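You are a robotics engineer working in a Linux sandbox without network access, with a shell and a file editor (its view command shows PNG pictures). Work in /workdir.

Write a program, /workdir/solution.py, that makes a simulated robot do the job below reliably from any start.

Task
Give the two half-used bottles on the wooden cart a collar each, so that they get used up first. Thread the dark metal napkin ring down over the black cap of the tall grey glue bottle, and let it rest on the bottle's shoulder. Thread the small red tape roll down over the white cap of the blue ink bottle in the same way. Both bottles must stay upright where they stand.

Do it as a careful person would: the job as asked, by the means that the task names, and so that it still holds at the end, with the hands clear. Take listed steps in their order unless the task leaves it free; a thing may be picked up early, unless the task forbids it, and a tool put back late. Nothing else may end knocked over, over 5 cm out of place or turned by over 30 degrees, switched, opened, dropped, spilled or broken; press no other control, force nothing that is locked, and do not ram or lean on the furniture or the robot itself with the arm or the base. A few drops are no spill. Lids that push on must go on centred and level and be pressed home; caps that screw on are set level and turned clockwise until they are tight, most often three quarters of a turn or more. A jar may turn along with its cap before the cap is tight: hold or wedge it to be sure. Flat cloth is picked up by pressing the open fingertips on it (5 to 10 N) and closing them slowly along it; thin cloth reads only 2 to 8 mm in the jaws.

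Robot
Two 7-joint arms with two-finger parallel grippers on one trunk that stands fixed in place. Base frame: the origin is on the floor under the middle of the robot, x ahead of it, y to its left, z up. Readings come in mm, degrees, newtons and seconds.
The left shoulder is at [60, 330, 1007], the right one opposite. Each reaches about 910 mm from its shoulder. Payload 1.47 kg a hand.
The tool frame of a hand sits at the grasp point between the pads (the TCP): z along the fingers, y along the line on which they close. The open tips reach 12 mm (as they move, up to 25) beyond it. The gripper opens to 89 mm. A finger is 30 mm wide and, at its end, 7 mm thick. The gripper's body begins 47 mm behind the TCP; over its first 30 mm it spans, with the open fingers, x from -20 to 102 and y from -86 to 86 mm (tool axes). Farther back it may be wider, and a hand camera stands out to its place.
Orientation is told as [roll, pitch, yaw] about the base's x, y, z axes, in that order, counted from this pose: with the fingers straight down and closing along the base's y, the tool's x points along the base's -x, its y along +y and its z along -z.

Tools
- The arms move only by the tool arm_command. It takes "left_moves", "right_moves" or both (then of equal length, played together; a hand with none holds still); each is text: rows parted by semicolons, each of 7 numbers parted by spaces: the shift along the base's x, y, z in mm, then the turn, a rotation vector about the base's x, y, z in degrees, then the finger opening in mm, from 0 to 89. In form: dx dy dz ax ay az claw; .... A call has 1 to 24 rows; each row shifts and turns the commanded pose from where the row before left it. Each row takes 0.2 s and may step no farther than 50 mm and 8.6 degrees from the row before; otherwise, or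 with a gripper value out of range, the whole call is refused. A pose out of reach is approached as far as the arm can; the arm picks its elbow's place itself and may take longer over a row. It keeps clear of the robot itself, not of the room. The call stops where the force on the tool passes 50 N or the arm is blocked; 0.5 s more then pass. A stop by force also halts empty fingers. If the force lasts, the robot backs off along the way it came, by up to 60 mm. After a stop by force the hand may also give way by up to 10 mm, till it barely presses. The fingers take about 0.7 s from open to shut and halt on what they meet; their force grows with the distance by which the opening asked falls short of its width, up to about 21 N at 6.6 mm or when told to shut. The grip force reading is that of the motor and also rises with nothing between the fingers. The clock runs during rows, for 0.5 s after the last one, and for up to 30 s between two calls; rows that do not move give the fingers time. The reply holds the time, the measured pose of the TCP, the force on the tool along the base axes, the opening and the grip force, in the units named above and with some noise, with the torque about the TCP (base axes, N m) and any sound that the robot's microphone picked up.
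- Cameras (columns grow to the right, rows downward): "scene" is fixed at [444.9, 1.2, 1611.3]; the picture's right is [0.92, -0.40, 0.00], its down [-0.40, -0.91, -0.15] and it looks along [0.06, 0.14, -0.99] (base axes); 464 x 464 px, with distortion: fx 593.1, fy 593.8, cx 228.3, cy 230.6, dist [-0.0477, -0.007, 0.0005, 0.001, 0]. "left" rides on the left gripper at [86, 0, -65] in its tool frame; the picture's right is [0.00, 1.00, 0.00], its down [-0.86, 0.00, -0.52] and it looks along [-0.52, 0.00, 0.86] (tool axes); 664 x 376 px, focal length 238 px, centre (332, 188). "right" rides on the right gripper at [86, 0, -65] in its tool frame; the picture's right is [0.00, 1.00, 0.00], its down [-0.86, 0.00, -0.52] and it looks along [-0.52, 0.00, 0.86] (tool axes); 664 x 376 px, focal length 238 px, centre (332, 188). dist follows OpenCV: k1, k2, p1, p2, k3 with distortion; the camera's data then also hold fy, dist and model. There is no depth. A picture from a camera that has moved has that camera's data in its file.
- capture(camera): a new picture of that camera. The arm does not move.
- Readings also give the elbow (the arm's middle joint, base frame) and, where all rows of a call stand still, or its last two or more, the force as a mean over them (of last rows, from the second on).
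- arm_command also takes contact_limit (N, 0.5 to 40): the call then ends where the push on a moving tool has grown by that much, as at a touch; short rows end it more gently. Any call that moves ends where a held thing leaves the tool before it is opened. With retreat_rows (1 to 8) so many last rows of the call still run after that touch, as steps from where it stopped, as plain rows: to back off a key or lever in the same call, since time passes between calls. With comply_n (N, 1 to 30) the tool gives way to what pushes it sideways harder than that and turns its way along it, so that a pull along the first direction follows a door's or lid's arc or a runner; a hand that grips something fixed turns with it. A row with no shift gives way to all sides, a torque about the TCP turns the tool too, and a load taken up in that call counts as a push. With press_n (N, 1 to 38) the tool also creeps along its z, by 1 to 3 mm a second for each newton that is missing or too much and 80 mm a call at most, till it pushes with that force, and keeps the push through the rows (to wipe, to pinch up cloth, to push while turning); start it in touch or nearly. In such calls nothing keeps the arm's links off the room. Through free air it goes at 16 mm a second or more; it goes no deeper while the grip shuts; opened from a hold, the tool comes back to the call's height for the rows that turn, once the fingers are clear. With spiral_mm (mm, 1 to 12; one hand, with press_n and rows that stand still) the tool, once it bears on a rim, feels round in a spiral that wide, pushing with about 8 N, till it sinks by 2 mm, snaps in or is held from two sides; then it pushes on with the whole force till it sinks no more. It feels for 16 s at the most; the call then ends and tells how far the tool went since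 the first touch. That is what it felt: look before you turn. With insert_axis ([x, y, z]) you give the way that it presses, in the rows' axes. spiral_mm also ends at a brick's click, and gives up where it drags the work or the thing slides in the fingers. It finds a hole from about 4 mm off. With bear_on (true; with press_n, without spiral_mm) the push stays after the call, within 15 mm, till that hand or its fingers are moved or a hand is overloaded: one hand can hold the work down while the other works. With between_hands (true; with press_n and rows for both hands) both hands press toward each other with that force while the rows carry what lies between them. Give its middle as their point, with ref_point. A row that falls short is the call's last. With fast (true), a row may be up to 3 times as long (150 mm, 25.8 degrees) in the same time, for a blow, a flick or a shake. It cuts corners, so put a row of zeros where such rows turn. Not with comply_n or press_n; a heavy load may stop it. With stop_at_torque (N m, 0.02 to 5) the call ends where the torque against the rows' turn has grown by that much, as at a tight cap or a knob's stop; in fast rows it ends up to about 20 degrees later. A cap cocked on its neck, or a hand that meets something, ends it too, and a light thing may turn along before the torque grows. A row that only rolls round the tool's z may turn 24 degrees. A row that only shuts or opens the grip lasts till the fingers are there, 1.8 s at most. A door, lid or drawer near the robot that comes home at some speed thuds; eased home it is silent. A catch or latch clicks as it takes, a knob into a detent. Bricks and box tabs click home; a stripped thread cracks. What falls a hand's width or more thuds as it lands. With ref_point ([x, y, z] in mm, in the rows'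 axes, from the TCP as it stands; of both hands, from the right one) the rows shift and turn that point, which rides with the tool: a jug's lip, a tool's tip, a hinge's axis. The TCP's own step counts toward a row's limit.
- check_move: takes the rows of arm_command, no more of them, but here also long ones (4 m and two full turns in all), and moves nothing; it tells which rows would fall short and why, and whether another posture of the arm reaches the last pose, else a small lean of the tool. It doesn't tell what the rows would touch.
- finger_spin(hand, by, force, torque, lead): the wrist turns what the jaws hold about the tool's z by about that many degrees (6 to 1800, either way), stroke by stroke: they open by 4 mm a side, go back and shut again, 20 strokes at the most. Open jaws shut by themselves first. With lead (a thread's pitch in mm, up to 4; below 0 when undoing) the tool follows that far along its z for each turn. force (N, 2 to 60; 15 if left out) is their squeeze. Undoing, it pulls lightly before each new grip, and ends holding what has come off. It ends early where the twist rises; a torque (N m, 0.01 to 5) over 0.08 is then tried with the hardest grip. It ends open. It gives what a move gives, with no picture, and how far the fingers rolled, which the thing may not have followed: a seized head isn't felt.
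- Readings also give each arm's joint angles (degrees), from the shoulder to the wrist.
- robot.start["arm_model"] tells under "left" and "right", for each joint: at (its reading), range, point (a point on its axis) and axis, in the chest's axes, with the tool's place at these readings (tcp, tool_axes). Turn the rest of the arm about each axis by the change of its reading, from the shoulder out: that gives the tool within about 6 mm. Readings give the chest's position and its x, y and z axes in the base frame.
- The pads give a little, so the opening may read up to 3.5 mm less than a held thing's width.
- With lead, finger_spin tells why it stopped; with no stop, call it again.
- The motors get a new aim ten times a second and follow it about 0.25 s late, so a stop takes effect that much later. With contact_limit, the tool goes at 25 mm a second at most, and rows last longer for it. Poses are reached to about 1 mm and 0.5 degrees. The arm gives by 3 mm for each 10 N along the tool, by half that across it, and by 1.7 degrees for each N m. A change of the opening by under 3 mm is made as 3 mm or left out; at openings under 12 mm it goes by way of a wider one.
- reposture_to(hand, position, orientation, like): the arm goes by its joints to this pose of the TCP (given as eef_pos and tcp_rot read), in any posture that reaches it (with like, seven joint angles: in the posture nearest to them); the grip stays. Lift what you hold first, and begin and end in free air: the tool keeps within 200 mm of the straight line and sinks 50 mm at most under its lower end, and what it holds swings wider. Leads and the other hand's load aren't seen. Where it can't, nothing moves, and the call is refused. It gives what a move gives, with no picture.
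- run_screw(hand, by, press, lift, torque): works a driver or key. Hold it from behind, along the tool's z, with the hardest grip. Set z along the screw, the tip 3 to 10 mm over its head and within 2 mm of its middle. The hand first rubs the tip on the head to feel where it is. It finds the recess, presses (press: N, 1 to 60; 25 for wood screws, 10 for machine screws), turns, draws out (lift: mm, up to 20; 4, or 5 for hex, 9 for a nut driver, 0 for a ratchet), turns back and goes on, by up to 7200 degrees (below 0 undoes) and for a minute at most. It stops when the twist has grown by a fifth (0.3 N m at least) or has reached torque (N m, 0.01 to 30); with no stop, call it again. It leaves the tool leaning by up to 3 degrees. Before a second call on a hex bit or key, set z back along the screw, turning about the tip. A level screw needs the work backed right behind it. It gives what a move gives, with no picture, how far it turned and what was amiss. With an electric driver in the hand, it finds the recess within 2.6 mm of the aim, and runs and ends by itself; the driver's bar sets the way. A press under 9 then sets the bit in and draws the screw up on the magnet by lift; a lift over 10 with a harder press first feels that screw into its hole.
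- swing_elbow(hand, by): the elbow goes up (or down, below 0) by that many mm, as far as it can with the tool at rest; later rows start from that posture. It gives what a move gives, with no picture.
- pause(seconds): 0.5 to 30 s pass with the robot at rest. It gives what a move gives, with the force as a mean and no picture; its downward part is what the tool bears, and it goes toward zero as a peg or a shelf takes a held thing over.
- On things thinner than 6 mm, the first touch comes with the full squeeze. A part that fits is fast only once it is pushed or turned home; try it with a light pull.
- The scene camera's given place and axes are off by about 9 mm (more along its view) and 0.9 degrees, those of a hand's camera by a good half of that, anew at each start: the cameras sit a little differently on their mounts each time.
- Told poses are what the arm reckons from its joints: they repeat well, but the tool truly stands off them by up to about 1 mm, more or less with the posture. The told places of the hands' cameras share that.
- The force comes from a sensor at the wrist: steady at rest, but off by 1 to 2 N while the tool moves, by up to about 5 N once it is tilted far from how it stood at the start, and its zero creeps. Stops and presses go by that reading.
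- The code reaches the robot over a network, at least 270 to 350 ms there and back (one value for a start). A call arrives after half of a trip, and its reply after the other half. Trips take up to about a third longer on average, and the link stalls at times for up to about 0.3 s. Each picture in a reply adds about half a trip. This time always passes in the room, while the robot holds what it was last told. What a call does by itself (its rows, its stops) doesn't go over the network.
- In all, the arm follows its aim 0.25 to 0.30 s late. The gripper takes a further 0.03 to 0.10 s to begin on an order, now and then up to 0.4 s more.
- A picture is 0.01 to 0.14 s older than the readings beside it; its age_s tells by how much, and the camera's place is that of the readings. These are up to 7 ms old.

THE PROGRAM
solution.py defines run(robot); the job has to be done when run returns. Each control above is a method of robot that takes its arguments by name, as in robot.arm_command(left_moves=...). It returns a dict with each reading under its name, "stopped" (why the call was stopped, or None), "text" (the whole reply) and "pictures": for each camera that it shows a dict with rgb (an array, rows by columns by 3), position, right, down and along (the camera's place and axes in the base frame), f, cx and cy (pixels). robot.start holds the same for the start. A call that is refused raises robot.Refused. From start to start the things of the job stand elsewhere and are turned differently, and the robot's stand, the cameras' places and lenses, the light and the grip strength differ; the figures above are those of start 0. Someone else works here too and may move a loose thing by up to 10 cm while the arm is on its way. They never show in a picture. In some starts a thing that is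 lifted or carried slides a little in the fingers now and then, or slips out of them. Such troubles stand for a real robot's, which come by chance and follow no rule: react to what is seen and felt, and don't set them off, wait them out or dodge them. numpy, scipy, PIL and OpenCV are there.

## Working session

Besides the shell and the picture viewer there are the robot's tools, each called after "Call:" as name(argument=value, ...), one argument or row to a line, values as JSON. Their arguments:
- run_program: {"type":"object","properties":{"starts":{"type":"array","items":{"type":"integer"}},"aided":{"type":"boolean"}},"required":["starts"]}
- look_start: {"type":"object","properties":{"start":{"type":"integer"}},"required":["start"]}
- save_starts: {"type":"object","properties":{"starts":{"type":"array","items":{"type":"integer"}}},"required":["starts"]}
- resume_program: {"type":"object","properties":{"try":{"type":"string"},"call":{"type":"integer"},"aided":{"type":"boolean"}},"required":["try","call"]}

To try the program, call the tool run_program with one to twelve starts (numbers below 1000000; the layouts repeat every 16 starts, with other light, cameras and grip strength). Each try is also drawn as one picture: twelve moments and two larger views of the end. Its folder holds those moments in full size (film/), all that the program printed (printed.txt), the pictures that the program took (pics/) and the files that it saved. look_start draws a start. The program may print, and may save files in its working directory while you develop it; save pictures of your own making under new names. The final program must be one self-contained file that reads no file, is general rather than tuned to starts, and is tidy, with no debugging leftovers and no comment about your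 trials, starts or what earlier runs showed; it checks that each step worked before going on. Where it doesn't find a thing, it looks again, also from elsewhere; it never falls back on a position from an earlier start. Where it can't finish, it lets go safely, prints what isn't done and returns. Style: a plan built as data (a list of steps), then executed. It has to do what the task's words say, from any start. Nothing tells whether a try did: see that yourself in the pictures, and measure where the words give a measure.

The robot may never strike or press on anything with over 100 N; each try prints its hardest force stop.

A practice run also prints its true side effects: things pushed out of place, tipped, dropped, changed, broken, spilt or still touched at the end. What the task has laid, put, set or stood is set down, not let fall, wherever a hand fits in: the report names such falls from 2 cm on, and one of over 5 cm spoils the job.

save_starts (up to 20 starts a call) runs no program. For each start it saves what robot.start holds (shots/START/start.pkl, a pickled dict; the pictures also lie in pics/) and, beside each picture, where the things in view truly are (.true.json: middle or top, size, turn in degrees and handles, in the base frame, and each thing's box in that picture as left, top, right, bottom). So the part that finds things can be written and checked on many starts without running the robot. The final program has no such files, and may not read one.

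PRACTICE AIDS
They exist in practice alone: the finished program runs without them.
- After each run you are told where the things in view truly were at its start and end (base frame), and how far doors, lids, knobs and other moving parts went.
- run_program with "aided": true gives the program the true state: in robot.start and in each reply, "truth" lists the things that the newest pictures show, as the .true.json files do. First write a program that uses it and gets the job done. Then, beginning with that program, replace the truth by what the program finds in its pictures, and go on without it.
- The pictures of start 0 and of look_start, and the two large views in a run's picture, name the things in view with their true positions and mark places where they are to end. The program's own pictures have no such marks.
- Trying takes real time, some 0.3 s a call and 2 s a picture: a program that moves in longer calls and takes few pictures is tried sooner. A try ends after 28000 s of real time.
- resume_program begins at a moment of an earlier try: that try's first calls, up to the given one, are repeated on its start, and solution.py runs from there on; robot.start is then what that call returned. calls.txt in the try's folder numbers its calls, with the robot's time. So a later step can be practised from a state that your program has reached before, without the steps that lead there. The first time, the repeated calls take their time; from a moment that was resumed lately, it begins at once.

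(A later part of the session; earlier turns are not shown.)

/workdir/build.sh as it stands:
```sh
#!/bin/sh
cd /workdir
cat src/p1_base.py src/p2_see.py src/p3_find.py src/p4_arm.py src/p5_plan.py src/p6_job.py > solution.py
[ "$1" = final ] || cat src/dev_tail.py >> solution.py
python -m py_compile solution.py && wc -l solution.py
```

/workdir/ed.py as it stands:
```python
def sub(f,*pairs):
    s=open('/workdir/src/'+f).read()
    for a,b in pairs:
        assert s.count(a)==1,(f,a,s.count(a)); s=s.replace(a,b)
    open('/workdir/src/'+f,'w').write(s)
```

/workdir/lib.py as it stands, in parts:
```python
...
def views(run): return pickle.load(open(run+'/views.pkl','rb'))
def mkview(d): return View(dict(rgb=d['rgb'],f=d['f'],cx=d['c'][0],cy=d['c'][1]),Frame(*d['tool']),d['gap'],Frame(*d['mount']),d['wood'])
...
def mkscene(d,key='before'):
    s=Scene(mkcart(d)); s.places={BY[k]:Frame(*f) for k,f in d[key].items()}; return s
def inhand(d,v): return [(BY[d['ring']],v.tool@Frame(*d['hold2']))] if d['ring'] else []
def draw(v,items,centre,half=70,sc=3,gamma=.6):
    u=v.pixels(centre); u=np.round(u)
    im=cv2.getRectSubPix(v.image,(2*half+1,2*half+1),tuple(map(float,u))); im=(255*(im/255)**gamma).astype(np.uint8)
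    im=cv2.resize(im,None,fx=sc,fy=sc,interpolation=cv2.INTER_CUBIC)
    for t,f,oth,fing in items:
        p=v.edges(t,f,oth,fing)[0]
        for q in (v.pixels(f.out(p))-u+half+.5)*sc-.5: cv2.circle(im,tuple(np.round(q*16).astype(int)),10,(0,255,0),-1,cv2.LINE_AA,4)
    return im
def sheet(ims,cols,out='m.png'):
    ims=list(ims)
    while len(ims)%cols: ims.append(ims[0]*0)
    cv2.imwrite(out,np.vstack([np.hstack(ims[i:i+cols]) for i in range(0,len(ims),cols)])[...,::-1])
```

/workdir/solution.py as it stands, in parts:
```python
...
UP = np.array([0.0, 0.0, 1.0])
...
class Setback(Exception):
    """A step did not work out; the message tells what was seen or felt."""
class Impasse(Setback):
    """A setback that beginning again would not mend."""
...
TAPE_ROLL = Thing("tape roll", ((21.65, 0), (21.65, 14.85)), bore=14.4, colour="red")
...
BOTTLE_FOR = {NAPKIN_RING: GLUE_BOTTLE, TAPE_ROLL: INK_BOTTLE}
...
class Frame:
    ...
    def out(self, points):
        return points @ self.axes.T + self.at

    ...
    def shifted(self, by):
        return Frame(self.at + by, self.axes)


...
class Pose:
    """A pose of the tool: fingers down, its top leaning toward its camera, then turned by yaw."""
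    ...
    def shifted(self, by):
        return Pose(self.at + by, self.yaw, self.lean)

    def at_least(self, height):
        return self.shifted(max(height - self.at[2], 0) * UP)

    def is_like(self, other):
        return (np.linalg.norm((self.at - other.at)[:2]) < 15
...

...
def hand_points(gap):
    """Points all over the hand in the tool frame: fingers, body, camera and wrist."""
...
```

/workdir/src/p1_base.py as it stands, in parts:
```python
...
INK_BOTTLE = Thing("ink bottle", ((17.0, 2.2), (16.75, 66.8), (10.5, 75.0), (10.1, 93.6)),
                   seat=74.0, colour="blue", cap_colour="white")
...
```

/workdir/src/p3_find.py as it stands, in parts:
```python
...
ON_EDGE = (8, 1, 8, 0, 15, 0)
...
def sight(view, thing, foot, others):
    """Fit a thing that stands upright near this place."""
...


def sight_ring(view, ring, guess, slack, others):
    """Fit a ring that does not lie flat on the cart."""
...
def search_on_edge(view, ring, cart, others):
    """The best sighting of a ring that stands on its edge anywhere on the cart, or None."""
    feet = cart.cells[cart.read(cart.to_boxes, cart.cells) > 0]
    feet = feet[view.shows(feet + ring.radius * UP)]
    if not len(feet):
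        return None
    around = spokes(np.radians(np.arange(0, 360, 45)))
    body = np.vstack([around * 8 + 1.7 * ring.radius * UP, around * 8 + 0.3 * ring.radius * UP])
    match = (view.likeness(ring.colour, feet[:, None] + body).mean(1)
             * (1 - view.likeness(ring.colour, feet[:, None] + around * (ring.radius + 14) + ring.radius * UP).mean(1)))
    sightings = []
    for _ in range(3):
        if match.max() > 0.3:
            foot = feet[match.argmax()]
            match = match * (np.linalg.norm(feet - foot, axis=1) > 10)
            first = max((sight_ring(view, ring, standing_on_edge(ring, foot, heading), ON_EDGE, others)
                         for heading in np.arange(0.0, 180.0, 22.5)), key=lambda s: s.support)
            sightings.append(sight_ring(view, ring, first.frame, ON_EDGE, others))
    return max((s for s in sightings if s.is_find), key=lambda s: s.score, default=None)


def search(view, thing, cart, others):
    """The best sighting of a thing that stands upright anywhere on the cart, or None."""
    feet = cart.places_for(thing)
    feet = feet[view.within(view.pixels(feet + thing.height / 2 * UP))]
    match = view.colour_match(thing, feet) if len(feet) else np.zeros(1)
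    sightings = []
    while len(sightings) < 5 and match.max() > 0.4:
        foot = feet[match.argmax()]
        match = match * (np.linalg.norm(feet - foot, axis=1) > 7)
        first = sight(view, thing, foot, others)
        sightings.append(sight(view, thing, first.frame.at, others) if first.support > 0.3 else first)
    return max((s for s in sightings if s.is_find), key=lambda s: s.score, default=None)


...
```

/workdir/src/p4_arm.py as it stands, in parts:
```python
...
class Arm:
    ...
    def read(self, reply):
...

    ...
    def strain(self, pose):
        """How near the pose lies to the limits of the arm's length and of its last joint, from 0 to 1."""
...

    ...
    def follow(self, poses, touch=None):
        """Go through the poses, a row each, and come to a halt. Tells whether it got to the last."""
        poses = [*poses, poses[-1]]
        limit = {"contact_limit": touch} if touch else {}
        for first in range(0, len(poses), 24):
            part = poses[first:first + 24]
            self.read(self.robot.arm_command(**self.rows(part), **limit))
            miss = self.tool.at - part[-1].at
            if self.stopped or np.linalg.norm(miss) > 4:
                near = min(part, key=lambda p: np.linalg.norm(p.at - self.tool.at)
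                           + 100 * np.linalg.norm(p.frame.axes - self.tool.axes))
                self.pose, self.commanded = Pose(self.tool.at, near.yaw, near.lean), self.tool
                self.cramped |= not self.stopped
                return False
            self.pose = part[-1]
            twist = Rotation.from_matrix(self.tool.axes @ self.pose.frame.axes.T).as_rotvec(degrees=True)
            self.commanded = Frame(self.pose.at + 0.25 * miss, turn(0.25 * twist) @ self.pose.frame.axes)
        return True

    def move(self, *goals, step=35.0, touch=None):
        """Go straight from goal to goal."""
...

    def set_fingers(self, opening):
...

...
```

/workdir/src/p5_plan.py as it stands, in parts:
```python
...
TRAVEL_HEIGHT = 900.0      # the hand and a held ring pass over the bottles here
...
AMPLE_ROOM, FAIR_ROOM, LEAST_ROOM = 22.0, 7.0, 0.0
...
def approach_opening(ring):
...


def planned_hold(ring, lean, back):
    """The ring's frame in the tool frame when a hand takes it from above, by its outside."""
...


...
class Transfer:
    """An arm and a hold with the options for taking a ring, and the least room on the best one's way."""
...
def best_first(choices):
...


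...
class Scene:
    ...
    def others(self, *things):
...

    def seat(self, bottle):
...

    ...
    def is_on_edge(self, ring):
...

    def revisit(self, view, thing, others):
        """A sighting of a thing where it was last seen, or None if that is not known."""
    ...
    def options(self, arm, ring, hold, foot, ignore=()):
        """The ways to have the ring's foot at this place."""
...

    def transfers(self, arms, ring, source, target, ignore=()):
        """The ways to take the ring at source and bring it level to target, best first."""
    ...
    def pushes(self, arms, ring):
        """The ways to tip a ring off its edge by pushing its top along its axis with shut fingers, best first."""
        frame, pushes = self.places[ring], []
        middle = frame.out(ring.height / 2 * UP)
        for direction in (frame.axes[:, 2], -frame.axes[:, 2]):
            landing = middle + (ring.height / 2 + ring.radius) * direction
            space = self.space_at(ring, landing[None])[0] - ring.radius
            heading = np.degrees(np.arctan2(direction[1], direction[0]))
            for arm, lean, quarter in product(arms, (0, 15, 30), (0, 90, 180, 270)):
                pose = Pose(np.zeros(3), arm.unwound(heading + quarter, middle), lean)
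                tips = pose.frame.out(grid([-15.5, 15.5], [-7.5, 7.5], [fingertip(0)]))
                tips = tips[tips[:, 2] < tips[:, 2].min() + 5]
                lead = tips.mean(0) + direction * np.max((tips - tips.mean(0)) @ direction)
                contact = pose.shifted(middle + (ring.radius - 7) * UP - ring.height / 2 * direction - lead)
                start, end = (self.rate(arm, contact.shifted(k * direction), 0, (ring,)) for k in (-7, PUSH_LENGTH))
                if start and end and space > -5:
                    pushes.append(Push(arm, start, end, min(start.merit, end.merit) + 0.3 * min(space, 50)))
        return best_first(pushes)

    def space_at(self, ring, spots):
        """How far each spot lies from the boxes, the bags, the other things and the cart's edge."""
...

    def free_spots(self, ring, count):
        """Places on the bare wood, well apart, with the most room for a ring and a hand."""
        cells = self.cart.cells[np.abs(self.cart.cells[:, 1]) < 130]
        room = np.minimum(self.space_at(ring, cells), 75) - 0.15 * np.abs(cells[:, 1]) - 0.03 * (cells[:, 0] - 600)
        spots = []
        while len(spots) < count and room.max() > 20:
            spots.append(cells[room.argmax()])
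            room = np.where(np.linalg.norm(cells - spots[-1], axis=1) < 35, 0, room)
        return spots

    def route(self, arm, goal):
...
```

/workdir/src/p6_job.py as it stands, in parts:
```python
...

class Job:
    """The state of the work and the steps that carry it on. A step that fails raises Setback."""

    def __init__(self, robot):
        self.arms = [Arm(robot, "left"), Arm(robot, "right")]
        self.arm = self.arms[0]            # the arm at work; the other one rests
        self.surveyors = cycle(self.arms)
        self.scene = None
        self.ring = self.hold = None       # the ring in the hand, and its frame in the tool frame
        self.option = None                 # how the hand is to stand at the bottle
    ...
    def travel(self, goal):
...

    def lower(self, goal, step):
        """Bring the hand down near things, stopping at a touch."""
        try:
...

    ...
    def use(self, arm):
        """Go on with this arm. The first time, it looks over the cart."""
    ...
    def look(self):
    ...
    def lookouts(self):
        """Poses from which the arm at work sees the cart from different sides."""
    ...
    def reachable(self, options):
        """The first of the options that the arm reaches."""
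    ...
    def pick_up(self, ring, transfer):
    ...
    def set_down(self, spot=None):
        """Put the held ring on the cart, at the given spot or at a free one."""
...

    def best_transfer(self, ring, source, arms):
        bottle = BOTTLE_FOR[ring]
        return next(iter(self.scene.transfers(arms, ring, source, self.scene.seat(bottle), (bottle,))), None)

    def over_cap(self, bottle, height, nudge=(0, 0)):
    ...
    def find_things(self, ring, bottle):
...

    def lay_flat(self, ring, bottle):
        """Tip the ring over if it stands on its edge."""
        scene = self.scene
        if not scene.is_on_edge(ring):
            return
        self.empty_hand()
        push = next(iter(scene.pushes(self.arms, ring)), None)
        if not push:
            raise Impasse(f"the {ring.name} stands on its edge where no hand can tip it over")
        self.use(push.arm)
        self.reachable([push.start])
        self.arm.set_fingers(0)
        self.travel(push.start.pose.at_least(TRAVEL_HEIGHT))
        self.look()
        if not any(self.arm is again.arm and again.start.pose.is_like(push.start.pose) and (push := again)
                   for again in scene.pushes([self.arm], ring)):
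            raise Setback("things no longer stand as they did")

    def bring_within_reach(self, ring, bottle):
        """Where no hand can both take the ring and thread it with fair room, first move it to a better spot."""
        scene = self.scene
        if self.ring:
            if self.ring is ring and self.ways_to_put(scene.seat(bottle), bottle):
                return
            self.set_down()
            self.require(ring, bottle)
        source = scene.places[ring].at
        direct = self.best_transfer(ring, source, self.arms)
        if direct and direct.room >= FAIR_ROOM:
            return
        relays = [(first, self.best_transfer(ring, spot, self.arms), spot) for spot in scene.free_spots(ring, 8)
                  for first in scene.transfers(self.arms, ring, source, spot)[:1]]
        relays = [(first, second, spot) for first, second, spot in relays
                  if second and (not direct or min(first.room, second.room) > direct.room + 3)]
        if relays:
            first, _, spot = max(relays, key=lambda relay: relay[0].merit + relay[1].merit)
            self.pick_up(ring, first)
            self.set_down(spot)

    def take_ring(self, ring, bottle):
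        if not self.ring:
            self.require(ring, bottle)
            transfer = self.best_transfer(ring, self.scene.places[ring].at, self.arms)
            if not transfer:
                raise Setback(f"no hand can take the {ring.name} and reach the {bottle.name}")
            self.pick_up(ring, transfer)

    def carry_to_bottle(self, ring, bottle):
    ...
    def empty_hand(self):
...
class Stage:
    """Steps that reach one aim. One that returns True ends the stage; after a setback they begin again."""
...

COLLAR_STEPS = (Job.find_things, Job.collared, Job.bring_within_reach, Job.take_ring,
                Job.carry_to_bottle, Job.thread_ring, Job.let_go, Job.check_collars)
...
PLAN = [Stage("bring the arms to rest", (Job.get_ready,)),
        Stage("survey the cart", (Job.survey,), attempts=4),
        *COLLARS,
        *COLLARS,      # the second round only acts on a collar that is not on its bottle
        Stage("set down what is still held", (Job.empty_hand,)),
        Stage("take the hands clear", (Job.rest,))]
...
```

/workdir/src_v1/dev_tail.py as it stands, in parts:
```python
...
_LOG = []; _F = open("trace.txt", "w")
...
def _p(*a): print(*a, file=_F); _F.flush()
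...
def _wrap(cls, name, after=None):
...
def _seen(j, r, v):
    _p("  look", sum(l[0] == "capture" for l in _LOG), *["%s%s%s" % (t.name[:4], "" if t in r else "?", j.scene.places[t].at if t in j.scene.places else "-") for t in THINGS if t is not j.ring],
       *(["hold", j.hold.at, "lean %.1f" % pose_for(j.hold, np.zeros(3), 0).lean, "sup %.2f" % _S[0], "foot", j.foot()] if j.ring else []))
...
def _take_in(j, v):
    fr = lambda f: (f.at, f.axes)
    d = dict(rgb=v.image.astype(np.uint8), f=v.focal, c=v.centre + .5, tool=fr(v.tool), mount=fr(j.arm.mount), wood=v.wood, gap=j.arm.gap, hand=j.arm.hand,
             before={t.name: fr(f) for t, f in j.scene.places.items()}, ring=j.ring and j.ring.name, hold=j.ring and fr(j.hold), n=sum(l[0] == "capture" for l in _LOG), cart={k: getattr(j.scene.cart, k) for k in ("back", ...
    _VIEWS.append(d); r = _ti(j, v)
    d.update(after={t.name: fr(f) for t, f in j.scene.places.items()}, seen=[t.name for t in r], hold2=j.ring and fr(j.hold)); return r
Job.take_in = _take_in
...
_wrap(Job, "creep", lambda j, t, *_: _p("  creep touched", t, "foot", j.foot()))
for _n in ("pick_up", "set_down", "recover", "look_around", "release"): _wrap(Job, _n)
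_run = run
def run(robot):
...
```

```bash
cd /workdir && python - <<'E'
from ed import sub
s=open('src/p6_job.py').read()
a=s.index('    def lay_flat('); b=s.index('    def bring_within_reach')
s=s[:a]+'''    def lay_flat(self, ring, bottle):
        """Tip the ring over if it stands on its edge."""
        scene = self.scene
        if not scene.is_on_edge(ring):
            return
        self.empty_hand()
        push = first(scene.pushes(self.arms, ring), Impasse(f"no hand can tip the {ring.name} off its edge"))
        self.use(push.arm)
        self.reachable([push.start])
        self.arm.set_fingers(0)
        self.travel(push.start.pose.at_least(TRAVEL_HEIGHT))
        for height in (45, 0):
            self.look()
            alike = [other for other in scene.pushes([self.arm], ring) if other.start.pose.is_like(push.start.pose)]
            push = first(alike, Setback("things no longer stand as they did"))
            self.lower(push.start.pose.shifted(height * UP), 10)
        self.lower(push.end.pose, 4)
        del scene.places[ring]
        self.travel(self.arm.pose.at_least(TRAVEL_HEIGHT))
        self.find_things(ring, bottle)
        if scene.is_on_edge(ring):
            raise Setback(f"the {ring.name} still stands on its edge")

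'''+s[b:]
open('src/p6_job.py','w').write(s)
sub('p6_job.py',('COLLAR_STEPS = (Job.find_things, Job.collared, Job.bring_within_reach, Job.take_ring,','COLLAR_STEPS = (Job.find_things, Job.collared, Job.lay_flat, Job.bring_within_reach, Job.take_ring,'),
('''            transfer = self.best_transfer(ring, self.scene.places[ring].at, self.arms)
            if not transfer:
                raise Setback(f"no hand can take the {ring.name} and reach the {bottle.name}")
            self.pick_up(ring, transfer)
''','''            transfers = self.transfers_to_bottle(ring, self.scene.places[ring].at)
            self.pick_up(ring, first(transfers, Impasse(f"no hand can take the {ring.name} to the {bottle.name}")))
'''),
('''    def best_transfer(self, ring, source, arms):
        bottle = BOTTLE_FOR[ring]
        return next(iter(self.scene.transfers(arms, ring, source, self.scene.seat(bottle), (bottle,))), None)
''','''    def transfers_to_bottle(self, ring, source):
        bottle = BOTTLE_FOR[ring]
        return self.scene.transfers(self.arms, ring, source, self.scene.seat(bottle), (bottle,))
'''),
('''        direct = self.best_transfer(ring, source, self.arms)
        if direct and direct.room >= FAIR_ROOM:
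            return
        relays = [(first, self.best_transfer(ring, spot, self.arms), spot) for spot in scene.free_spots(ring, 8)
                  for first in scene.transfers(self.arms, ring, source, spot)[:1]]
        relays = [(first, second, spot) for first, second, spot in relays
                  if second and (not direct or min(first.room, second.room) > direct.room + 3)]
        if relays:
            first, _, spot = max(relays, key=lambda relay: relay[0].merit + relay[1].merit)
            self.pick_up(ring, first)
            self.set_down(spot)
''','''        room = max((direct.room for direct in self.transfers_to_bottle(ring, source)[:1]), default=-np.inf)
        if room >= FAIR_ROOM:
            return
        relays = [(there.merit + onward.merit, there, spot) for spot in scene.free_spots(ring, 8)
                  for there in scene.transfers(self.arms, ring, source, spot)[:1]
                  for onward in self.transfers_to_bottle(ring, spot)[:1]
                  if min(there.room, onward.room) > room + 3]
        if relays:
            _, there, spot = max(relays, key=lambda relay: relay[0])
            self.pick_up(ring, there)
            self.set_down(spot)
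'''),
('''class Job:
''','''def first(choices, setback):
    if not choices:
        raise setback
    return choices[0]


class Job:
'''))
sub('p4_arm.py',('''        for first in range(0, len(poses), 24):
            part = poses[first:first + 24]''','''        for done in range(0, len(poses), 24):
            part = poses[done:done + 24]'''))
sub('p3_find.py',('''            first = max((sight_ring''','''            rough = max((sight_ring'''),('sight_ring(view, ring, first.frame, ON_EDGE, others))','sight_ring(view, ring, rough.frame, ON_EDGE, others))'),
('''        first = sight(view, thing, foot, others)
        sightings.append(sight(view, thing, first.frame.at, others) if first.support > 0.3 else first)''','''        rough = sight(view, thing, foot, others)
        sightings.append(sight(view, thing, rough.frame.at, others) if rough.support > 0.3 else rough)'''))
sub('p5_plan.py',('''        frame, pushes = self.places[ring], []
''','''        if not self.is_on_edge(ring):
            return []
        frame, pushes = self.places[ring], []
'''),
('''        room = np.minimum(self.space_at(ring, cells), 75) - 0.15 * np.abs(cells[:, 1]) - 0.03 * (cells[:, 0] - 600)
        spots = []
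        while len(spots) < count and room.max() > 20:
            spots.append(cells[room.argmax()])
            room = np.where(np.linalg.norm(cells - spots[-1], axis=1) < 35, 0, room)
        return spots
''','''        space = self.space_at(ring, cells)
        merit = np.minimum(space, 75) - 0.15 * np.abs(cells[:, 1]) - 0.03 * cells[:, 0]
        free, spots = space > ring.radius + 15, []
        while len(spots) < count and free.any():
            spots.append(cells[free][merit[free].argmax()])
            free &= np.linalg.norm(cells - spots[-1], axis=1) > 35
        return spots
'''))
sub('dev_tail.py',('for _n in ("pick_up", "set_down", "recover", "look_around", "release"): _wrap(Job, _n)','for _n in ("pick_up", "set_down", "recover", "look_around", "release"): _wrap(Job, _n)\n_wrap(Arm, "reset_posture")'),
('''seen=[t.name for t in r], hold2''','''seen=[t.name for t in r], fallen=[t.name for t in j.scene.fallen], truth=_LOG[-1][2].get("truth"), hold2'''),
('''"" if t in r else "?", j.scene''','''("" if t in r else "?") + ("|" if j.scene.is_on_edge(t) else ""), j.scene'''))
E
cat > src/dev_edge.py <<'E'

# ---- on-edge experiment
_rng = np.random.default_rng(int(_tm.time()))
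def _stand(j, ring, bottle):
    j.find_things(ring, bottle); sc = j.scene; src = sc.places[ring].at; best = []
    hold = planned_hold(ring, 30, 0)
    cells = sc.cart.cells[(np.abs(sc.cart.cells[:, 1]) < 130)]; cells = cells[sc.space_at(ring, cells) > 32]
    for arm in j.arms:
        takes = best_first(sc.options(arm, ring, hold, src))
        if not takes: continue
        for spot in cells[_rng.choice(len(cells), 30)]:
            for yaw in range(30, 150, 15):
                p = Pose(np.zeros(3), arm.side * yaw, -56); c = (p.frame @ hold).out(ring.height / 2 * UP)
                p = p.shifted(spot + (ring.radius + 1.5) * UP - c)
                pts = p.frame.out(hand_points(approach_opening(ring)))
                if arm.strain(p) < .7 and sc.room(p, approach_opening(ring), (ring,)) > 10 and pts[:, 2].min() > 733: best.append((arm, takes, p))
    if not best: _p("no edge pose"); return
    arm, takes, p = best[_rng.integers(len(best))]
    j.pick_up(ring, Transfer(arm, hold, takes, 10))
    j.travel(Pose(p.at * [1, 1, 0] + 900 * UP, p.yaw, 0)); arm.move(p.at_least(900), step=20); arm.move(p, step=12)
    arm.set_fingers(approach_opening(ring)); arm.move(p.at_least(900), step=12); arm.move(Pose(arm.pose.at, p.yaw, 0))
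    sc.fallen.add(ring); j.ring = None
    _p("EDGE", [(t["name"][:4], t["centre"], t["yaw"], t["tilt"]) for t in arm.robot.capture(camera="scene").get("truth", []) if t["name"][-4:] == ring.name[-4:]])
    arm.set_fingers(2 * ring.radius - 8)
    for pose in j.lookouts(): j.travel(pose); j.look()
PLAN[2:4] = [x for s in PLAN[2:4] for x in (Stage("edge", (_stand,), s.things, 2), s)]
def print(*a, **k): _p("SAY", *[str(x).split(": ", 1)[-1] for x in a]) if "file" not in k else k["file"].write(" ".join(map(str, a)) + "\n")
E
./build.sh && cat src/dev_edge.py >> solution.py && python tplan2.py | sed -n 4p
```

```text
1375 solution.py
3: l l22 take -10 (32,0.3) put 0 (60,0.0) back 0 rise 0 edge 75 | NONE | 
```

Call:
run_program(
  starts=[1050,1052,1054,1056],
  aided=true,
)

```text
start 1050: the program ran to its end; ended at 256 s after 118 calls; force stops 0; side effects: none; picture: runs/011_start1050/film.png
truly, at the start (base frame, mm): napkin ring middle [624.0, 14.0, 739.0], turned 9.0 degrees; glue bottle middle [520.0, 129.0, 792.0], turned 114.0 degrees; paper tape roll middle [590.0, 234.0, 737.0], turned 112.0 degrees; ink bottle middle [505.0, 15.0, 777.0], turned 130.0 degrees; small keepsake box lid middle [820.0, 150.0, 945.0], turned -90.0 degrees; card box lid middle [785.0, -145.0, 911.0], turned -90.0 degrees; gift card middle [785.0, -190.0, 930.0], turned -100.0 degrees
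truly, at the end (base frame, mm): napkin ring middle [519.0, 129.0, 836.0], turned 8.0 degrees; glue bottle middle [520.0, 129.0, 792.0], turned 114.0 degrees; paper tape roll middle [505.0, 16.0, 812.0], turned -67.0 degrees; ink bottle middle [505.0, 15.0, 777.0], turned 130.0 degrees; flat gift bag middle [574.0, -322.0, 754.0], turned -84.0 degrees; flat gift bag middle [570.0, -321.0, 747.0], turned -95.0 degrees; flat gift bag middle [572.0, -317.0, 740.0], turned -92.0 degrees; flat gift bag middle [572.0, -321.0, 733.0], turned -84.0 degrees; gift card middle [785.0, -190.0, 930.0], turned -100.0 degrees
truly, parts that move: cart pull out tray slides from 0 (shut) to 260 (open) mm: 0 at the start, 0 to 0 on the way, 0 at the end

start 1052: the program ran to its end; ended at 243 s after 121 calls; force stops 0; side effects: none; picture: runs/011_start1052/film.png
truly, at the start (base frame, mm): napkin ring middle [658.0, -128.0, 739.0], turned -13.0 degrees; glue bottle middle [508.0, -81.0, 792.0], turned 118.0 degrees; paper tape roll middle [511.0, 178.0, 737.0], turned -147.0 degrees; ink bottle middle [493.0, 51.0, 777.0], turned -122.0 degrees; flat gift bag middle [574.0, -372.0, 754.0], turned -84.0 degrees; gift card middle [785.0, -240.0, 930.0], turned -100.0 degrees; card box lid middle [785.0, -195.0, 911.0], turned -90.0 degrees; flat gift bag middle [570.0, -372.0, 747.0], turned -95.0 degrees; flat gift bag middle [571.0, -367.0, 740.0], turned -92.0 degrees; flat gift bag middle [572.0, -371.0, 733.0], turned -84.0 degrees
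truly, at the end (base frame, mm): napkin ring middle [508.0, -81.0, 836.0], turned -8.0 degrees; glue bottle middle [508.0, -81.0, 792.0], turned 118.0 degrees; paper tape roll middle [493.0, 52.0, 812.0], turned 127.0 degrees; ink bottle middle [493.0, 51.0, 777.0], turned -122.0 degrees; flat gift bag middle [574.0, -372.0, 754.0], turned -84.0 degrees; flat gift bag middle [570.0, -372.0, 747.0], turned -95.0 degrees; flat gift bag middle [571.0, -367.0, 740.0], turned -92.0 degrees; flat gift bag middle [572.0, -371.0, 733.0], turned -84.0 degrees; gift card middle [785.0, -240.0, 930.0], turned -100.0 degrees; card box lid middle [785.0, -195.0, 911.0], turned -90.0 degrees; envelope middle [602.0, -283.0, 661.0], turned -178.0 degrees
truly, parts that move: cart pull out tray slides from 0 (shut) to 260 (open) mm: 0 at the start, 0 to 0 on the way, 0 at the end

start 1054: the program ran to its end; ended at 116 s after 59 calls; force stops 0; side effects: tape is still touched; picture: runs/011_start1054/film.png
truly, at the start (base frame, mm): napkin ring middle [671.0, -24.0, 739.0], turned -141.0 degrees; glue bottle middle [741.0, -96.0, 792.0], turned -26.0 degrees; paper tape roll middle [622.0, 57.0, 737.0], turned -65.0 degrees; ink bottle middle [711.0, 190.0, 777.0], turned 134.0 degrees; flat gift bag middle [674.0, -322.0, 754.0], turned -84.0 degrees; flat gift bag middle [670.0, -322.0, 747.0], turned -95.0 degrees; flat gift bag middle [671.0, -317.0, 740.0], turned -92.0 degrees; flat gift bag middle [672.0, -321.0, 733.0], turned -84.0 degrees
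truly, at the end (base frame, mm): napkin ring middle [740.0, -96.0, 836.0], turned -144.0 degrees; glue bottle middle [741.0, -96.0, 792.0], turned -26.0 degrees; paper tape roll middle [629.0, 57.0, 877.0], turned -142.0 degrees; ink bottle middle [711.0, 190.0, 777.0], turned 134.0 degrees; keepsake box lid middle [915.0, 150.0, 836.0], turned -90.0 degrees; small keepsake box middle [920.0, 150.0, 907.0], turned -90.0 degrees; small keepsake box lid middle [920.0, 150.0, 945.0], turned -90.0 degrees; card box lid middle [885.0, -145.0, 911.0], turned -90.0 degrees; keepsake box middle [915.0, 150.0, 790.0], turned -90.0 degrees; card box middle [885.0, -145.0, 828.0], turned -90.0 degrees; gift card middle [885.0, -190.0, 930.0], turned -100.0 degrees; flat gift bag middle [674.0, -322.0, 754.0], turned -84.0 degrees; flat gift bag middle [671.0, -317.0, 740.0], turned -92.0 degrees; flat gift bag middle [670.0, -322.0, 747.0], turned -95.0 degrees; flat gift bag middle [672.0, -321.0, 733.0], turned -84.0 degrees
truly, parts that move: cart pull out tray slides from 0 (shut) to 260 (open) mm: 0 at the start, 0 to 0 on the way, 0 at the end

start 1056: the program ran to its end; ended at 234 s after 116 calls; force stops 0; side effects: none; picture: runs/011_start1056/film.png
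truly, at the start (base frame, mm): napkin ring middle [533.0, 117.0, 739.0], turned -58.0 degrees; glue bottle middle [611.0, 37.0, 792.0], turned -18.0 degrees; paper tape roll middle [598.0, 129.0, 737.0], turned -105.0 degrees; ink bottle middle [674.0, 132.0, 777.0], turned -91.0 degrees; card box lid middle [785.0, -145.0, 911.0], turned -90.0 degrees; gift card middle [785.0, -190.0, 930.0], turned -100.0 degrees; flat gift bag middle [574.0, -322.0, 754.0], turned -84.0 degrees; flat gift bag middle [570.0, -322.0, 747.0], turned -95.0 degrees; flat gift bag middle [571.0, -317.0, 740.0], turned -92.0 degrees; flat gift bag middle [572.0, -321.0, 733.0], turned -84.0 degrees; card box middle [785.0, -145.0, 828.0], turned -90.0 degrees; small keepsake box lid middle [820.0, 150.0, 945.0], turned -90.0 degrees; envelope middle [602.0, -233.0, 661.0], turned -178.0 degrees; magazine middle [601.0, -227.0, 653.0], turned -177.0 degrees; small keepsake box middle [820.0, 150.0, 907.0], turned -90.0 degrees; booklet middle [607.0, -232.0, 647.0], turned -178.0 degrees
truly, at the end (base frame, mm): napkin ring middle [610.0, 37.0, 836.0], turned -58.0 degrees; glue bottle middle [611.0, 37.0, 792.0], turned -18.0 degrees; paper tape roll middle [674.0, 132.0, 812.0], turned 129.0 degrees; ink bottle middle [674.0, 132.0, 777.0], turned -91.0 degrees; flat gift bag middle [574.0, -322.0, 754.0], turned -84.0 degrees; flat gift bag middle [570.0, -322.0, 747.0], turned -95.0 degrees; flat gift bag middle [571.0, -317.0, 740.0], turned -92.0 degrees; flat gift bag middle [572.0, -321.0, 733.0], turned -84.0 degrees; gift card middle [785.0, -190.0, 930.0], turned -100.0 degrees
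truly, parts that move: cart pull out tray slides from 0 (shut) to 260 (open) mm: 0 at the start, 0 to 0 on the way, 0 at the end
```

```bash
cd /workdir && for s in 1050 1052 1054 1056; do echo == $s; grep -v "^ #" runs/011_start$s/trace.txt | grep -E "EDGE|SAY|no edge|Error|line |cpu|option|reset|\|" | sed -E 's/glue[^]]*\] ink [^]]*\]//' | cut -c1-130 | head -42; done; tail -12 runs/011_start1054/trace.txt | cut -c1-200
```

```text
== 1050
reset_posture
reset_posture
no edge pose
  option left yaw 40 lean -0 room 22 strain 0.0
  option left yaw 40 lean -1 room 64 strain 0.0
  option right yaw 10 lean 30 room 13 strain 0.5
EDGE [('pape', [631.0, -15.0, 750.0], -45.0, 90)]
  look 20  tape|[624.53 -20.32 752.04] napk[519.97 128.47 827.83]
  look 21  tape|[624.23 -19.67 752.13] napk[519.86 128.64 827.41]
  look 22  tape|[624.44 -19.83 751.21] napk?[519.86 128.64 827.41]
  look 23  tape|[624.75 -21.1  751.66] napk?[519.86 128.64 827.41]
  look 24  tape|[623.75 -19.83 751.02] napk[519.46 128.49 826.87]
  look 25  tape|[624.88 -19.68 751.51] napk?[519.46 128.49 826.87]
  look 26  tape|[624.6  -19.73 751.08] napk[518.24 129.91 826.26]
  look 27  tape|[625.06 -20.62 751.2 ] napk?[518.24 129.91 826.26]
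reset_posture
  option left yaw 45 lean 30 room 39 strain 0.0
  look 28  tape|[625.1  -19.89 751.75] napk[519.83 127.35 828.09]
  look 29  tape|[625.03 -19.78 751.29] napk?[519.83 127.35 828.09]
  option right yaw 10 lean -0 room 34 strain 0.4
  option right yaw 10 lean -2 room 28 strain 0.0
cpu 18
== 1052
reset_posture
reset_posture
no edge pose
  option right yaw -40 lean 15 room 23 strain 0.0
SAY things no longer stand as they did
  option right yaw -10 lean 22 room 16 strain 0.0
  option right yaw -10 lean 22 room 61 strain 0.0
  option right yaw 0 lean 30 room 34 strain 0.0
EDGE [('pape', [588.0, -43.0, 750.0], -165.0, 90)]
  look 22  tape|[589.79 -49.78 752.16] napk[508.72 -81.17 827.42]
  look 23  tape|[589.85 -48.53 751.72] napk[509.24 -80.65 826.88]
  look 24  tape|[589.95 -49.53 751.4 ] napk[508.66 -81.7  826.76]
  look 25  tape|[589.92 -50.08 751.  ] napk[508.82 -81.13 826.99]
  look 26  tape?|[589.92 -50.08 751.  ] napk[508.91 -80.73 825.58]
  look 27  tape|[589.92 -50.68 751.51] napk[507.3  -82.06 825.82]
  look 28  tape|[590.08 -50.05 751.51] napk[507.46 -82.   826.56]
  look 29  tape|[589.41 -49.7  751.25] napk[507.9  -80.16 826.74]
  option right yaw -75 lean 0 room 13 strain 0.0
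  look 30  tape|[590.01 -50.19 751.23] napk[508.66 -81.14 827.85]
  look 31  tape|[589.95 -50.19 751.16] napk[509.05 -80.78 827.59]
  option right yaw -90 lean 8 room 23 strain 0.0
  option right yaw -90 lean 7 room 73 strain 0.0
cpu 20
== 1054
reset_posture
reset_posture
no edge pose
  option right yaw 0 lean 15 room 28 strain 0.0
SAY things no longer stand as they did
  option right yaw -10 lean 22 room 13 strain 0.8
  option right yaw -10 lean 23 room 64 strain 0.0
  option right yaw 0 lean 30 room 102 strain 0.0
SAY the right hand fell short
  File "solution.py", line 1372, in run
  File "solution.py", line 1319, in run
  File "solution.py", line 1305, in carry_out
  File "solution.py", line 1380, in _stand
KeyError: Thing(name='tape roll', profile=((21.65, 0), (21.65, 14.85)), bore=14.4, seat=0.0, colour='red', cap_colour='')
SAY _run(_Rec(robot))
  File "solution.py", line 1319, in run
  File "solution.py", line 1305, in carry_out
  File "solution.py", line 1380, in _stand
KeyError: Thing(name='tape roll', profile=((21.65, 0), (21.65, 14.85)), bore=14.4, seat=0.0, colour='red', cap_colour='')
cpu 7
== 1056
reset_posture
reset_posture
no edge pose
  option left yaw 0 lean -0 room 28 strain 0.0
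  option left yaw 0 lean -1 room 35 strain 0.0
  option right yaw -10 lean 30 room 25 strain 0.0
EDGE [('pape', [536.0, -38.0, 750.0], 151.0, 90)]
  look 20  tape|[532.04 -44.01 752.38] napk[610.76  37.07 826.59]
  look 21  tape|[531.45 -43.28 751.8 ] napk[610.84  36.68 826.33]
  look 22  tape|[531.92 -43.86 751.35] napk[610.04  36.43 827.11]
  look 23  tape|[532.18 -44.82 751.52] napk[610.11  36.11 827.38]
  look 24  tape|[531.76 -42.64 751.08] napk[610.36  36.19 825.95]
  look 25  tape|[532.07 -44.18 750.69] napk?[610.36  36.19 825.95]
  look 26  tape|[531.94 -43.52 750.37] napk[609.55  37.24 826.85]
  look 27  tape|[532.34 -44.2  750.5 ] napk[610.38  37.58 826.45]
reset_posture
  option left yaw 62 lean 0 room 52 strain 0.0
  look 28  tape|[532.55 -44.39 750.97] napk?[610.38  37.58 826.45]
  look 29  tape|[532.03 -44.89 751.24] napk?[610.38  37.58 826.45]
  option left yaw 0 lean 22 room 22 strain 0.0
  option left yaw 0 lean 22 room 11 strain 0.2
cpu 16
  File "solution.py", line 1319, in run
    reached = {stage.aim: carry_out(stage, job, robot) for stage in PLAN}
                          ~~~~~~~~~^^^^^^^^^^^^^^^^^^^
  File "solution.py", line 1305, in carry_out
    if step(job, *stage.things):
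       ~~~~^^^^^^^^^^^^^^^^^^^^
  File "solution.py", line 1380, in _stand
    j.find_things(ring, bottle); sc = j.scene; src = sc.places[ring].at; best = []
                                                     ~~~~~~~~~^^^^^^
KeyError: Thing(name='tape roll', profile=((21.65, 0), (21.65, 14.85)), bore=14.4, seat=0.0, colour='red', cap_colour='')

cpu 7
```

```bash
cd /workdir && python - <<'E'
from ed import sub
sub('dev_edge.py',('ring.radius + 1.5','ring.radius + 4.5'),('pts[:, 2].min() > 733','pts[:, 2].min() > 731.5'),('arm.side * yaw, -56)','arm.side * yaw, -50)'),
('    j.find_things(ring, bottle); sc','    if ring is TAPE_ROLL or j.ring: return\n    j.find_things(ring, bottle); sc'),('arm.strain(p) < .7','max(arm.strain(p), arm.strain(p.at_least(900))) < .5'),
('PLAN[2:4] = [x for s in PLAN[2:4] for x in (Stage("edge", (_stand,), s.things, 2), s)]','PLAN[2:6] = [Stage("edge", (_stand,), PLAN[2].things, 2), PLAN[2]]'))
E
./build.sh && cat src/dev_edge.py >> solution.py
```

```text
1375 solution.py
```

Call:
run_program(
  starts=[1051,1053,1058,1060],
  aided=true,
)

```text
start 1051: the program ran to its end; ended at 147 s after 69 calls; force stops 0; side effects: none; picture: runs/012_start1051/film.png
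truly, at the start (base frame, mm): napkin ring middle [729.0, -58.0, 739.0], turned 87.0 degrees; glue bottle middle [650.0, 142.0, 792.0], turned 9.0 degrees; paper tape roll middle [561.0, 6.0, 737.0], turned -33.0 degrees; ink bottle middle [625.0, -4.0, 777.0], turned 169.0 degrees; flat gift bag middle [624.0, -372.0, 754.0], turned -84.0 degrees; flat gift bag middle [620.0, -372.0, 747.0], turned -95.0 degrees; card box lid middle [835.0, -195.0, 911.0], turned -90.0 degrees; flat gift bag middle [621.0, -367.0, 740.0], turned -92.0 degrees; flat gift bag middle [622.0, -371.0, 733.0], turned -84.0 degrees; envelope middle [652.0, -283.0, 661.0], turned -178.0 degrees; magazine middle [656.0, -281.0, 658.0], turned 178.0 degrees; magazine middle [651.0, -277.0, 653.0], turned -177.0 degrees
truly, at the end (base frame, mm): napkin ring middle [650.0, 141.0, 836.0], turned 84.0 degrees; glue bottle middle [650.0, 142.0, 792.0], turned 9.0 degrees; paper tape roll middle [561.0, 6.0, 737.0], turned -33.0 degrees; ink bottle middle [625.0, -4.0, 777.0], turned 169.0 degrees; flat gift bag middle [624.0, -372.0, 754.0], turned -84.0 degrees; flat gift bag middle [620.0, -372.0, 747.0], turned -95.0 degrees; flat gift bag middle [621.0, -367.0, 740.0], turned -92.0 degrees; flat gift bag middle [622.0, -371.0, 733.0], turned -84.0 degrees

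start 1053: the program ran to its end; ended at 183 s after 88 calls; force stops 0; side effects: ring tipped; picture: runs/012_start1053/film.png
truly, at the start (base frame, mm): napkin ring middle [585.0, -160.0, 739.0], turned 78.0 degrees; glue bottle middle [661.0, -169.0, 792.0], turned 27.0 degrees; paper tape roll middle [572.0, -9.0, 737.0], turned 87.0 degrees; ink bottle middle [665.0, -6.0, 777.0], turned -111.0 degrees; small keepsake box lid middle [870.0, 100.0, 945.0], turned -90.0 degrees; small keepsake box middle [870.0, 100.0, 907.0], turned -90.0 degrees; keepsake box lid middle [865.0, 100.0, 836.0], turned -90.0 degrees; booklet middle [663.0, 16.0, 653.0], turned -177.0 degrees; flat gift bag middle [624.0, -372.0, 754.0], turned -84.0 degrees; flat gift bag middle [620.0, -372.0, 747.0], turned -95.0 degrees; keepsake box middle [865.0, 100.0, 790.0], turned -90.0 degrees; flat gift bag middle [621.0, -367.0, 740.0], turned -92.0 degrees; card box lid middle [835.0, -195.0, 911.0], turned -90.0 degrees; flat gift bag middle [622.0, -371.0, 733.0], turned -84.0 degrees
truly, at the end (base frame, mm): napkin ring middle [660.0, -168.0, 836.0], turned 164.0 degrees; glue bottle middle [661.0, -169.0, 792.0], turned 27.0 degrees; paper tape roll middle [572.0, -9.0, 737.0], turned 87.0 degrees; ink bottle middle [665.0, -6.0, 777.0], turned -111.0 degrees; flat gift bag middle [624.0, -372.0, 754.0], turned -84.0 degrees; flat gift bag middle [620.0, -372.0, 747.0], turned -95.0 degrees; flat gift bag middle [621.0, -367.0, 740.0], turned -92.0 degrees; flat gift bag middle [622.0, -371.0, 733.0], turned -84.0 degrees
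truly, parts that move: cart pull out tray slides from 0 (shut) to 260 (open) mm: 0 at the start, 0 to 0 on the way, 0 at the end

start 1058: the program ran to its end; ended at 184 s after 82 calls; force stops 0; side effects: none; picture: runs/012_start1058/film.png
truly, at the start (base frame, mm): napkin ring middle [704.0, 111.0, 739.0], turned 111.0 degrees; glue bottle middle [670.0, -58.0, 792.0], turned -71.0 degrees; paper tape roll middle [556.0, 98.0, 737.0], turned -9.0 degrees; ink bottle middle [568.0, 12.0, 777.0], turned -27.0 degrees; small keepsake box lid middle [870.0, 150.0, 945.0], turned -90.0 degrees; small keepsake box middle [870.0, 150.0, 907.0], turned -90.0 degrees; keepsake box lid middle [865.0, 150.0, 836.0], turned -90.0 degrees; keepsake box middle [865.0, 150.0, 790.0], turned -90.0 degrees
truly, at the end (base frame, mm): napkin ring middle [670.0, -58.0, 836.0], turned -99.0 degrees; glue bottle middle [670.0, -58.0, 792.0], turned -71.0 degrees; paper tape roll middle [556.0, 98.0, 737.0], turned -9.0 degrees; ink bottle middle [568.0, 12.0, 777.0], turned -27.0 degrees; flat gift bag middle [624.0, -322.0, 754.0], turned -84.0 degrees; flat gift bag middle [620.0, -322.0, 747.0], turned -95.0 degrees; flat gift bag middle [621.0, -317.0, 740.0], turned -92.0 degrees; flat gift bag middle [622.0, -321.0, 733.0], turned -84.0 degrees
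truly, parts that move: cart pull out tray slides from 0 (shut) to 260 (open) mm: 0 at the start, 0 to 0 on the way, 0 at the end

start 1060: the program ran to its end; ended at 175 s after 82 calls; force stops 0; side effects: none; picture: runs/012_start1060/film.png
truly, at the start (base frame, mm): napkin ring middle [594.0, 86.0, 739.0], turned 28.0 degrees; glue bottle middle [532.0, 161.0, 792.0], turned 107.0 degrees; paper tape roll middle [516.0, -30.0, 737.0], turned -4.0 degrees; ink bottle middle [670.0, -130.0, 777.0], turned -130.0 degrees; small keepsake box lid middle [820.0, 100.0, 945.0], turned -90.0 degrees; small keepsake box middle [820.0, 100.0, 907.0], turned -90.0 degrees; keepsake box lid middle [815.0, 100.0, 836.0], turned -90.0 degrees
truly, at the end (base frame, mm): napkin ring middle [532.0, 161.0, 836.0], turned 39.0 degrees; glue bottle middle [532.0, 161.0, 792.0], turned 107.0 degrees; paper tape roll middle [516.0, -30.0, 737.0], turned -4.0 degrees; ink bottle middle [670.0, -130.0, 777.0], turned -130.0 degrees; flat gift bag middle [574.0, -372.0, 754.0], turned -84.0 degrees; flat gift bag middle [570.0, -372.0, 747.0], turned -95.0 degrees; flat gift bag middle [571.0, -367.0, 740.0], turned -92.0 degrees; flat gift bag middle [572.0, -371.0, 733.0], turned -84.0 degrees; gift card middle [785.0, -240.0, 930.0], turned -100.0 degrees; card box lid middle [785.0, -195.0, 911.0], turned -90.0 degrees; envelope middle [602.0, -283.0, 661.0], turned -178.0 degrees
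truly, parts that move: cart pull out tray slides from 0 (shut) to 260 (open) mm: 0 at the start, 0 to 0 on the way, 0 at the end
```

```bash
cd /workdir && for s in runs/012*; do echo == $s; grep -v "^ #" $s/trace.txt | grep -E "EDGE|SAY|no edge|Error|line |cpu|option|\||napk\?" | sed -E 's/glue.*napk/napk/; s/ +/ /g' | cut -c1-130 | head -42 | tr '\n' ';'; echo; done
```

```text
== runs/012_start1051
 option right yaw -320 lean 30 room 18 strain 0.9; look 8 napk?-;SAY the napkin ring is not in sight; option left yaw 20 lean 30 room 0 strain 0.3;SAY things no longer stand as they did; option left yaw 20 lean 22 room 1 strain 0.5; option left yaw 20 lean 22 room 63 strain 0.0;SAY the ink bottle is not in sight; option left yaw 10 lean 22 room 68 strain 0.0;SAY edge;cpu 10;
== runs/012_start1053
 look 3 napk?[ 585.04 -159.09 730.04]; option left yaw -20 lean 30 room 18 strain 0.0;EDGE [('napk', [612.0, 43.0, 747.0], 165.0, 90)]; look 9 napk|[608.12 34.42 748.44]; look 10 napk|[609.21 33.71 748.06]; look 11 napk|[608.99 34.54 747.85]; look 12 napk|[609.87 34.37 747.98]; look 13 napk|[609.61 33.94 747.78]; look 14 napk|[609.86 34.66 747.79]; look 17 napk|[608.51 33.9 747.52]; look 17 napk|[608.33 34.65 747.46]; look 17 napk|[608.02 34.23 747.27]; option right yaw -13 lean 15 room 16 strain 0.0; look 18 napk|[608.62 34.12 747.17]; look 19 napk|[609.27 33.99 747.13]; option right yaw -20 lean 8 room 24 strain 0.2; option right yaw -20 lean 7 room 73 strain 0.0;cpu 11;
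== runs/012_start1058
 option left yaw 320 lean 30 room 16 strain 0.9;EDGE [('napk', [646.0, 101.0, 747.0], -135.0, 90)]; look 9 napk|[651.87 94.92 747.67]; look 10 napk|[652.03 93. 747.37]; look 11 napk|[652.65 95.74 747.21]; look 12 napk|[652.97 94.69 747.22]; look 13 napk|[653.42 94.23 747.58]; look 14 napk|[653.45 95.74 747.41]; option left yaw 135 lean 0 room 34 strain 0.0; look 15 napk|[652.54 95.04 747.6 ]; look 16 napk|[652.9 94.91 747.64]; option left yaw 0 lean 15 room 26 strain 0.0; option left yaw 0 lean 15 room 53 strain 0.3;cpu 11;
== runs/012_start1060
 option left yaw 90 lean 30 room 40 strain 0.0;EDGE [('napk', [526.0, -103.0, 747.0], 3.0, 90)]; look 9 napk|[ 526.53 -110.13 747.98]; look 10 napk|[ 526.78 -111.21 748.03]; look 11 napk|[ 526.49 -111.38 748.01]; look 12 napk?|[ 526.49 -111.38 748.01]; look 13 napk?|[ 526.49 -111.38 748.01]; look 14 napk|[ 527.87 -111.43 747.84]; look 15 napk|[ 527.44 -108.94 747.83]; option left yaw 2 lean 0 room 19 strain 0.0; look 16 napk|[ 526.08 -110.96 747.67]; look 17 napk|[ 526.53 -111.34 747.18]; option left yaw 0 lean -0 room 30 strain 0.0; option left yaw 0 lean -1 room 116 strain 0.3;cpu 14;
```

```bash
cd /workdir && grep -E "look|SAY|option|creep" runs/012_start1051/trace.txt | sed -E 's/ +/ /g' | cut -c1-200
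```

```text
 look 3 glue[649.5 142.23 730.27] ink [624.69 -2.77 730.05] tape[561.26 6.89 730.18] napk[728.29 -56.46 729.57]
 look 3 glue[650.12 140.83 729.83] ink [625.6 -4.25 729.43] tape[561.43 5.74 730.61] napk[729.05 -58.1 729.72]
 look 3 glue[649.17 141.46 729.66] ink [624.44 -3.26 729.62] tape[560.54 6.69 730.03] napk[727.67 -57.08 730.05]
 look 6 glue[648.25 137.77 729.49] ink [624. -5.76 729.35] tape[560.32 3.9 730.11] napk[726.61 -59.74 729.66]
 look 6 glue[649.38 140.03 729.83] ink [624.07 -4.85 729.82] tape[560.17 5.36 730.63] napk[726.93 -59.33 729.71]
 look 6 glue[650.06 140.65 730.23] ink [624.77 -4.34 730.08] tape[560.87 5.58 730.08] napk[727.94 -58.66 729.56]
 option right yaw -320 lean 30 room 18 strain 0.9
 look 7 glue[651.42 137.25 730.08] ink [625.99 -4.43 729.72] tape?[560.87 5.58 730.08] napk[728.76 -59.51 730.64]
 look 8 glue[651.27 136.08 727.73] ink [626.39 -5.35 728.78] tape?[560.87 5.58 730.08] napk?-
SAY the napkin ring is not in sight
look_around 
 look 9 glue[651.55 136.8 729.79] ink [626.06 -4.74 729.6 ] tape?[560.87 5.58 730.08] napk[721.45 -7.93 730.26]
 option left yaw 20 lean 30 room 0 strain 0.3
 look 10 glue[651.31 141.24 729.36] ink ?[626.06 -4.74 729.6 ] tape?[560.87 5.58 730.08] napk[720.92 -5.71 730.3 ]
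 look 11 glue?[651.31 141.24 729.36] ink [630.81 4.21 728.35] tape?[560.87 5.58 730.08] napk[721.05 -5.64 729.54]
SAY things no longer stand as they did
 option left yaw 20 lean 22 room 1 strain 0.5
 look 12 glue[650.39 140.02 730.09] ink ?[630.81 4.21 728.35] tape?[560.87 5.58 730.08] napk[721.11 -5.71 730.49]
 look 13 glue?[650.39 140.02 730.09] ink ?[630.81 4.21 728.35] tape?[560.87 5.58 730.08] napk[721.02 -5.85 729.86]
 look 14 glue?[650.39 140.02 730.09] ink ?[630.81 4.21 728.35] tape?[560.87 5.58 730.08] napk[720.83 -5.68 729.59]
 look 15 glue?[650.39 140.02 730.09] ink ?[630.81 4.21 728.35] tape?[560.87 5.58 730.08] hold [ 7.63 -0.05 27.7 ] lean 22.0 sup 0.82 foot [721.23 -5.76 729.46]
 look 16 glue[650.28 139.73 730.27] ink ?[630.81 4.21 728.35] tape?[560.87 5.58 730.08] hold [ 7.27 -0.04 28.06] lean 21.9 sup 0.88 foot [721.67 -5.6 870.56]
 option left yaw 20 lean 22 room 63 strain 0.0
 look 17 glue[649.98 142.26 729.49] ink ?[630.81 4.21 728.35] tape?[560.87 5.58 730.08] hold [ 7.1 0.06 28.29] lean 22.1 sup 0.89 foot [650.95 140.95 882. ]
 look 18 glue[649.67 141.81 729.73] ink ?- tape?[560.87 5.58 730.08] hold [ 7.2 0.05 28.23] lean 22.1 sup 0.90 foot [650.48 142.39 862.33]
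SAY the ink bottle is not in sight
look_around 
 look 19 glue[649.7 141.84 729.84] ink ?- tape?[560.87 5.58 730.08] hold [ 7.11 0.09 28.25] lean 22.0 sup 0.90 foot [650.15 142.65 870.94]
 look 20 glue[649.69 141.47 729.36] ink [624.99 -3.51 729.65] tape[561.15 6.45 730.66] hold [ 7.52 0.09 27.95] lean 22.2 sup 0.81 foot [609.68 59.03 912.13]
 look 21 glue[649.62 141.42 729.46] ink [624.92 -3.48 729.71] tape[561.1 6.45 730.64] hold [ 7.57 0.1 27.9 ] lean 22.2 sup 0.83 foot [609.64 59.02 912.17]
 option left yaw 10 lean 22 room 68 strain 0.0
 look 22 glue[650.04 141.97 729.33] ink [625.68 -3.39 729.41] tape?[561.1 6.45 730.64] hold [ 7.31 0.11 28.11] lean 22.1 sup 0.87 foot [650.11 141.45 881.62]
 look 23 glue[650.09 142.21 729.14] ink [625.43 -2.54 729.66] tape?[561.1 6.45 730.64] hold [ 7.28 0.16 28.2 ] lean 22.2 sup 0.87 foot [649.92 141.82 862.24]
 creep touched True foot [650.43 141.77 826.84]
look_around 
 look 24 glue[649.82 142.01 729.33] ink [625.12 -3.02 729.54] tape?[561.1 6.45 730.64] napk[650.23 141.78 826.72]
SAY edge
```

```bash
cd /workdir && python - <<'E'
from lib import *
V=views('runs/012_start1051'); ims=[]
for d in V:
    if d['n'] in (11,18):
        v=mkview(d); sc=mkscene(d); oth=sc.others(INK_BOTTLE)+inhand(d,v)
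        s=sc.revisit(v,INK_BOTTLE,oth); print(d['n'],s.frame.at,s.support,s.colour,s.share)
        s2=sight(v,INK_BOTTLE,np.array([625,-4,730.]),oth); print('  true',s2.frame.at,s2.support,s2.colour,s2.share)
        ims.append(draw(v,[(INK_BOTTLE,s.frame,oth,True)],s.frame.at+40*UP,half=90,sc=2))
sheet(ims,2)
E
```

```text
11 [630.81   4.21 728.35] 0.6950993537902832 0.5510694850340436 0.34459459459459457
  true [625.81  -3.08 729.75] 0.6981567144393921 0.5502582190903162 0.296551724137931
18 [632.41   3.94 730.14] 0.07946915924549103 0.4719622490432181 0.6787878787878788
  true [625.16  -2.74 729.88] 0.8382353186607361 0.7727756501756999 0.4146341463414634
```

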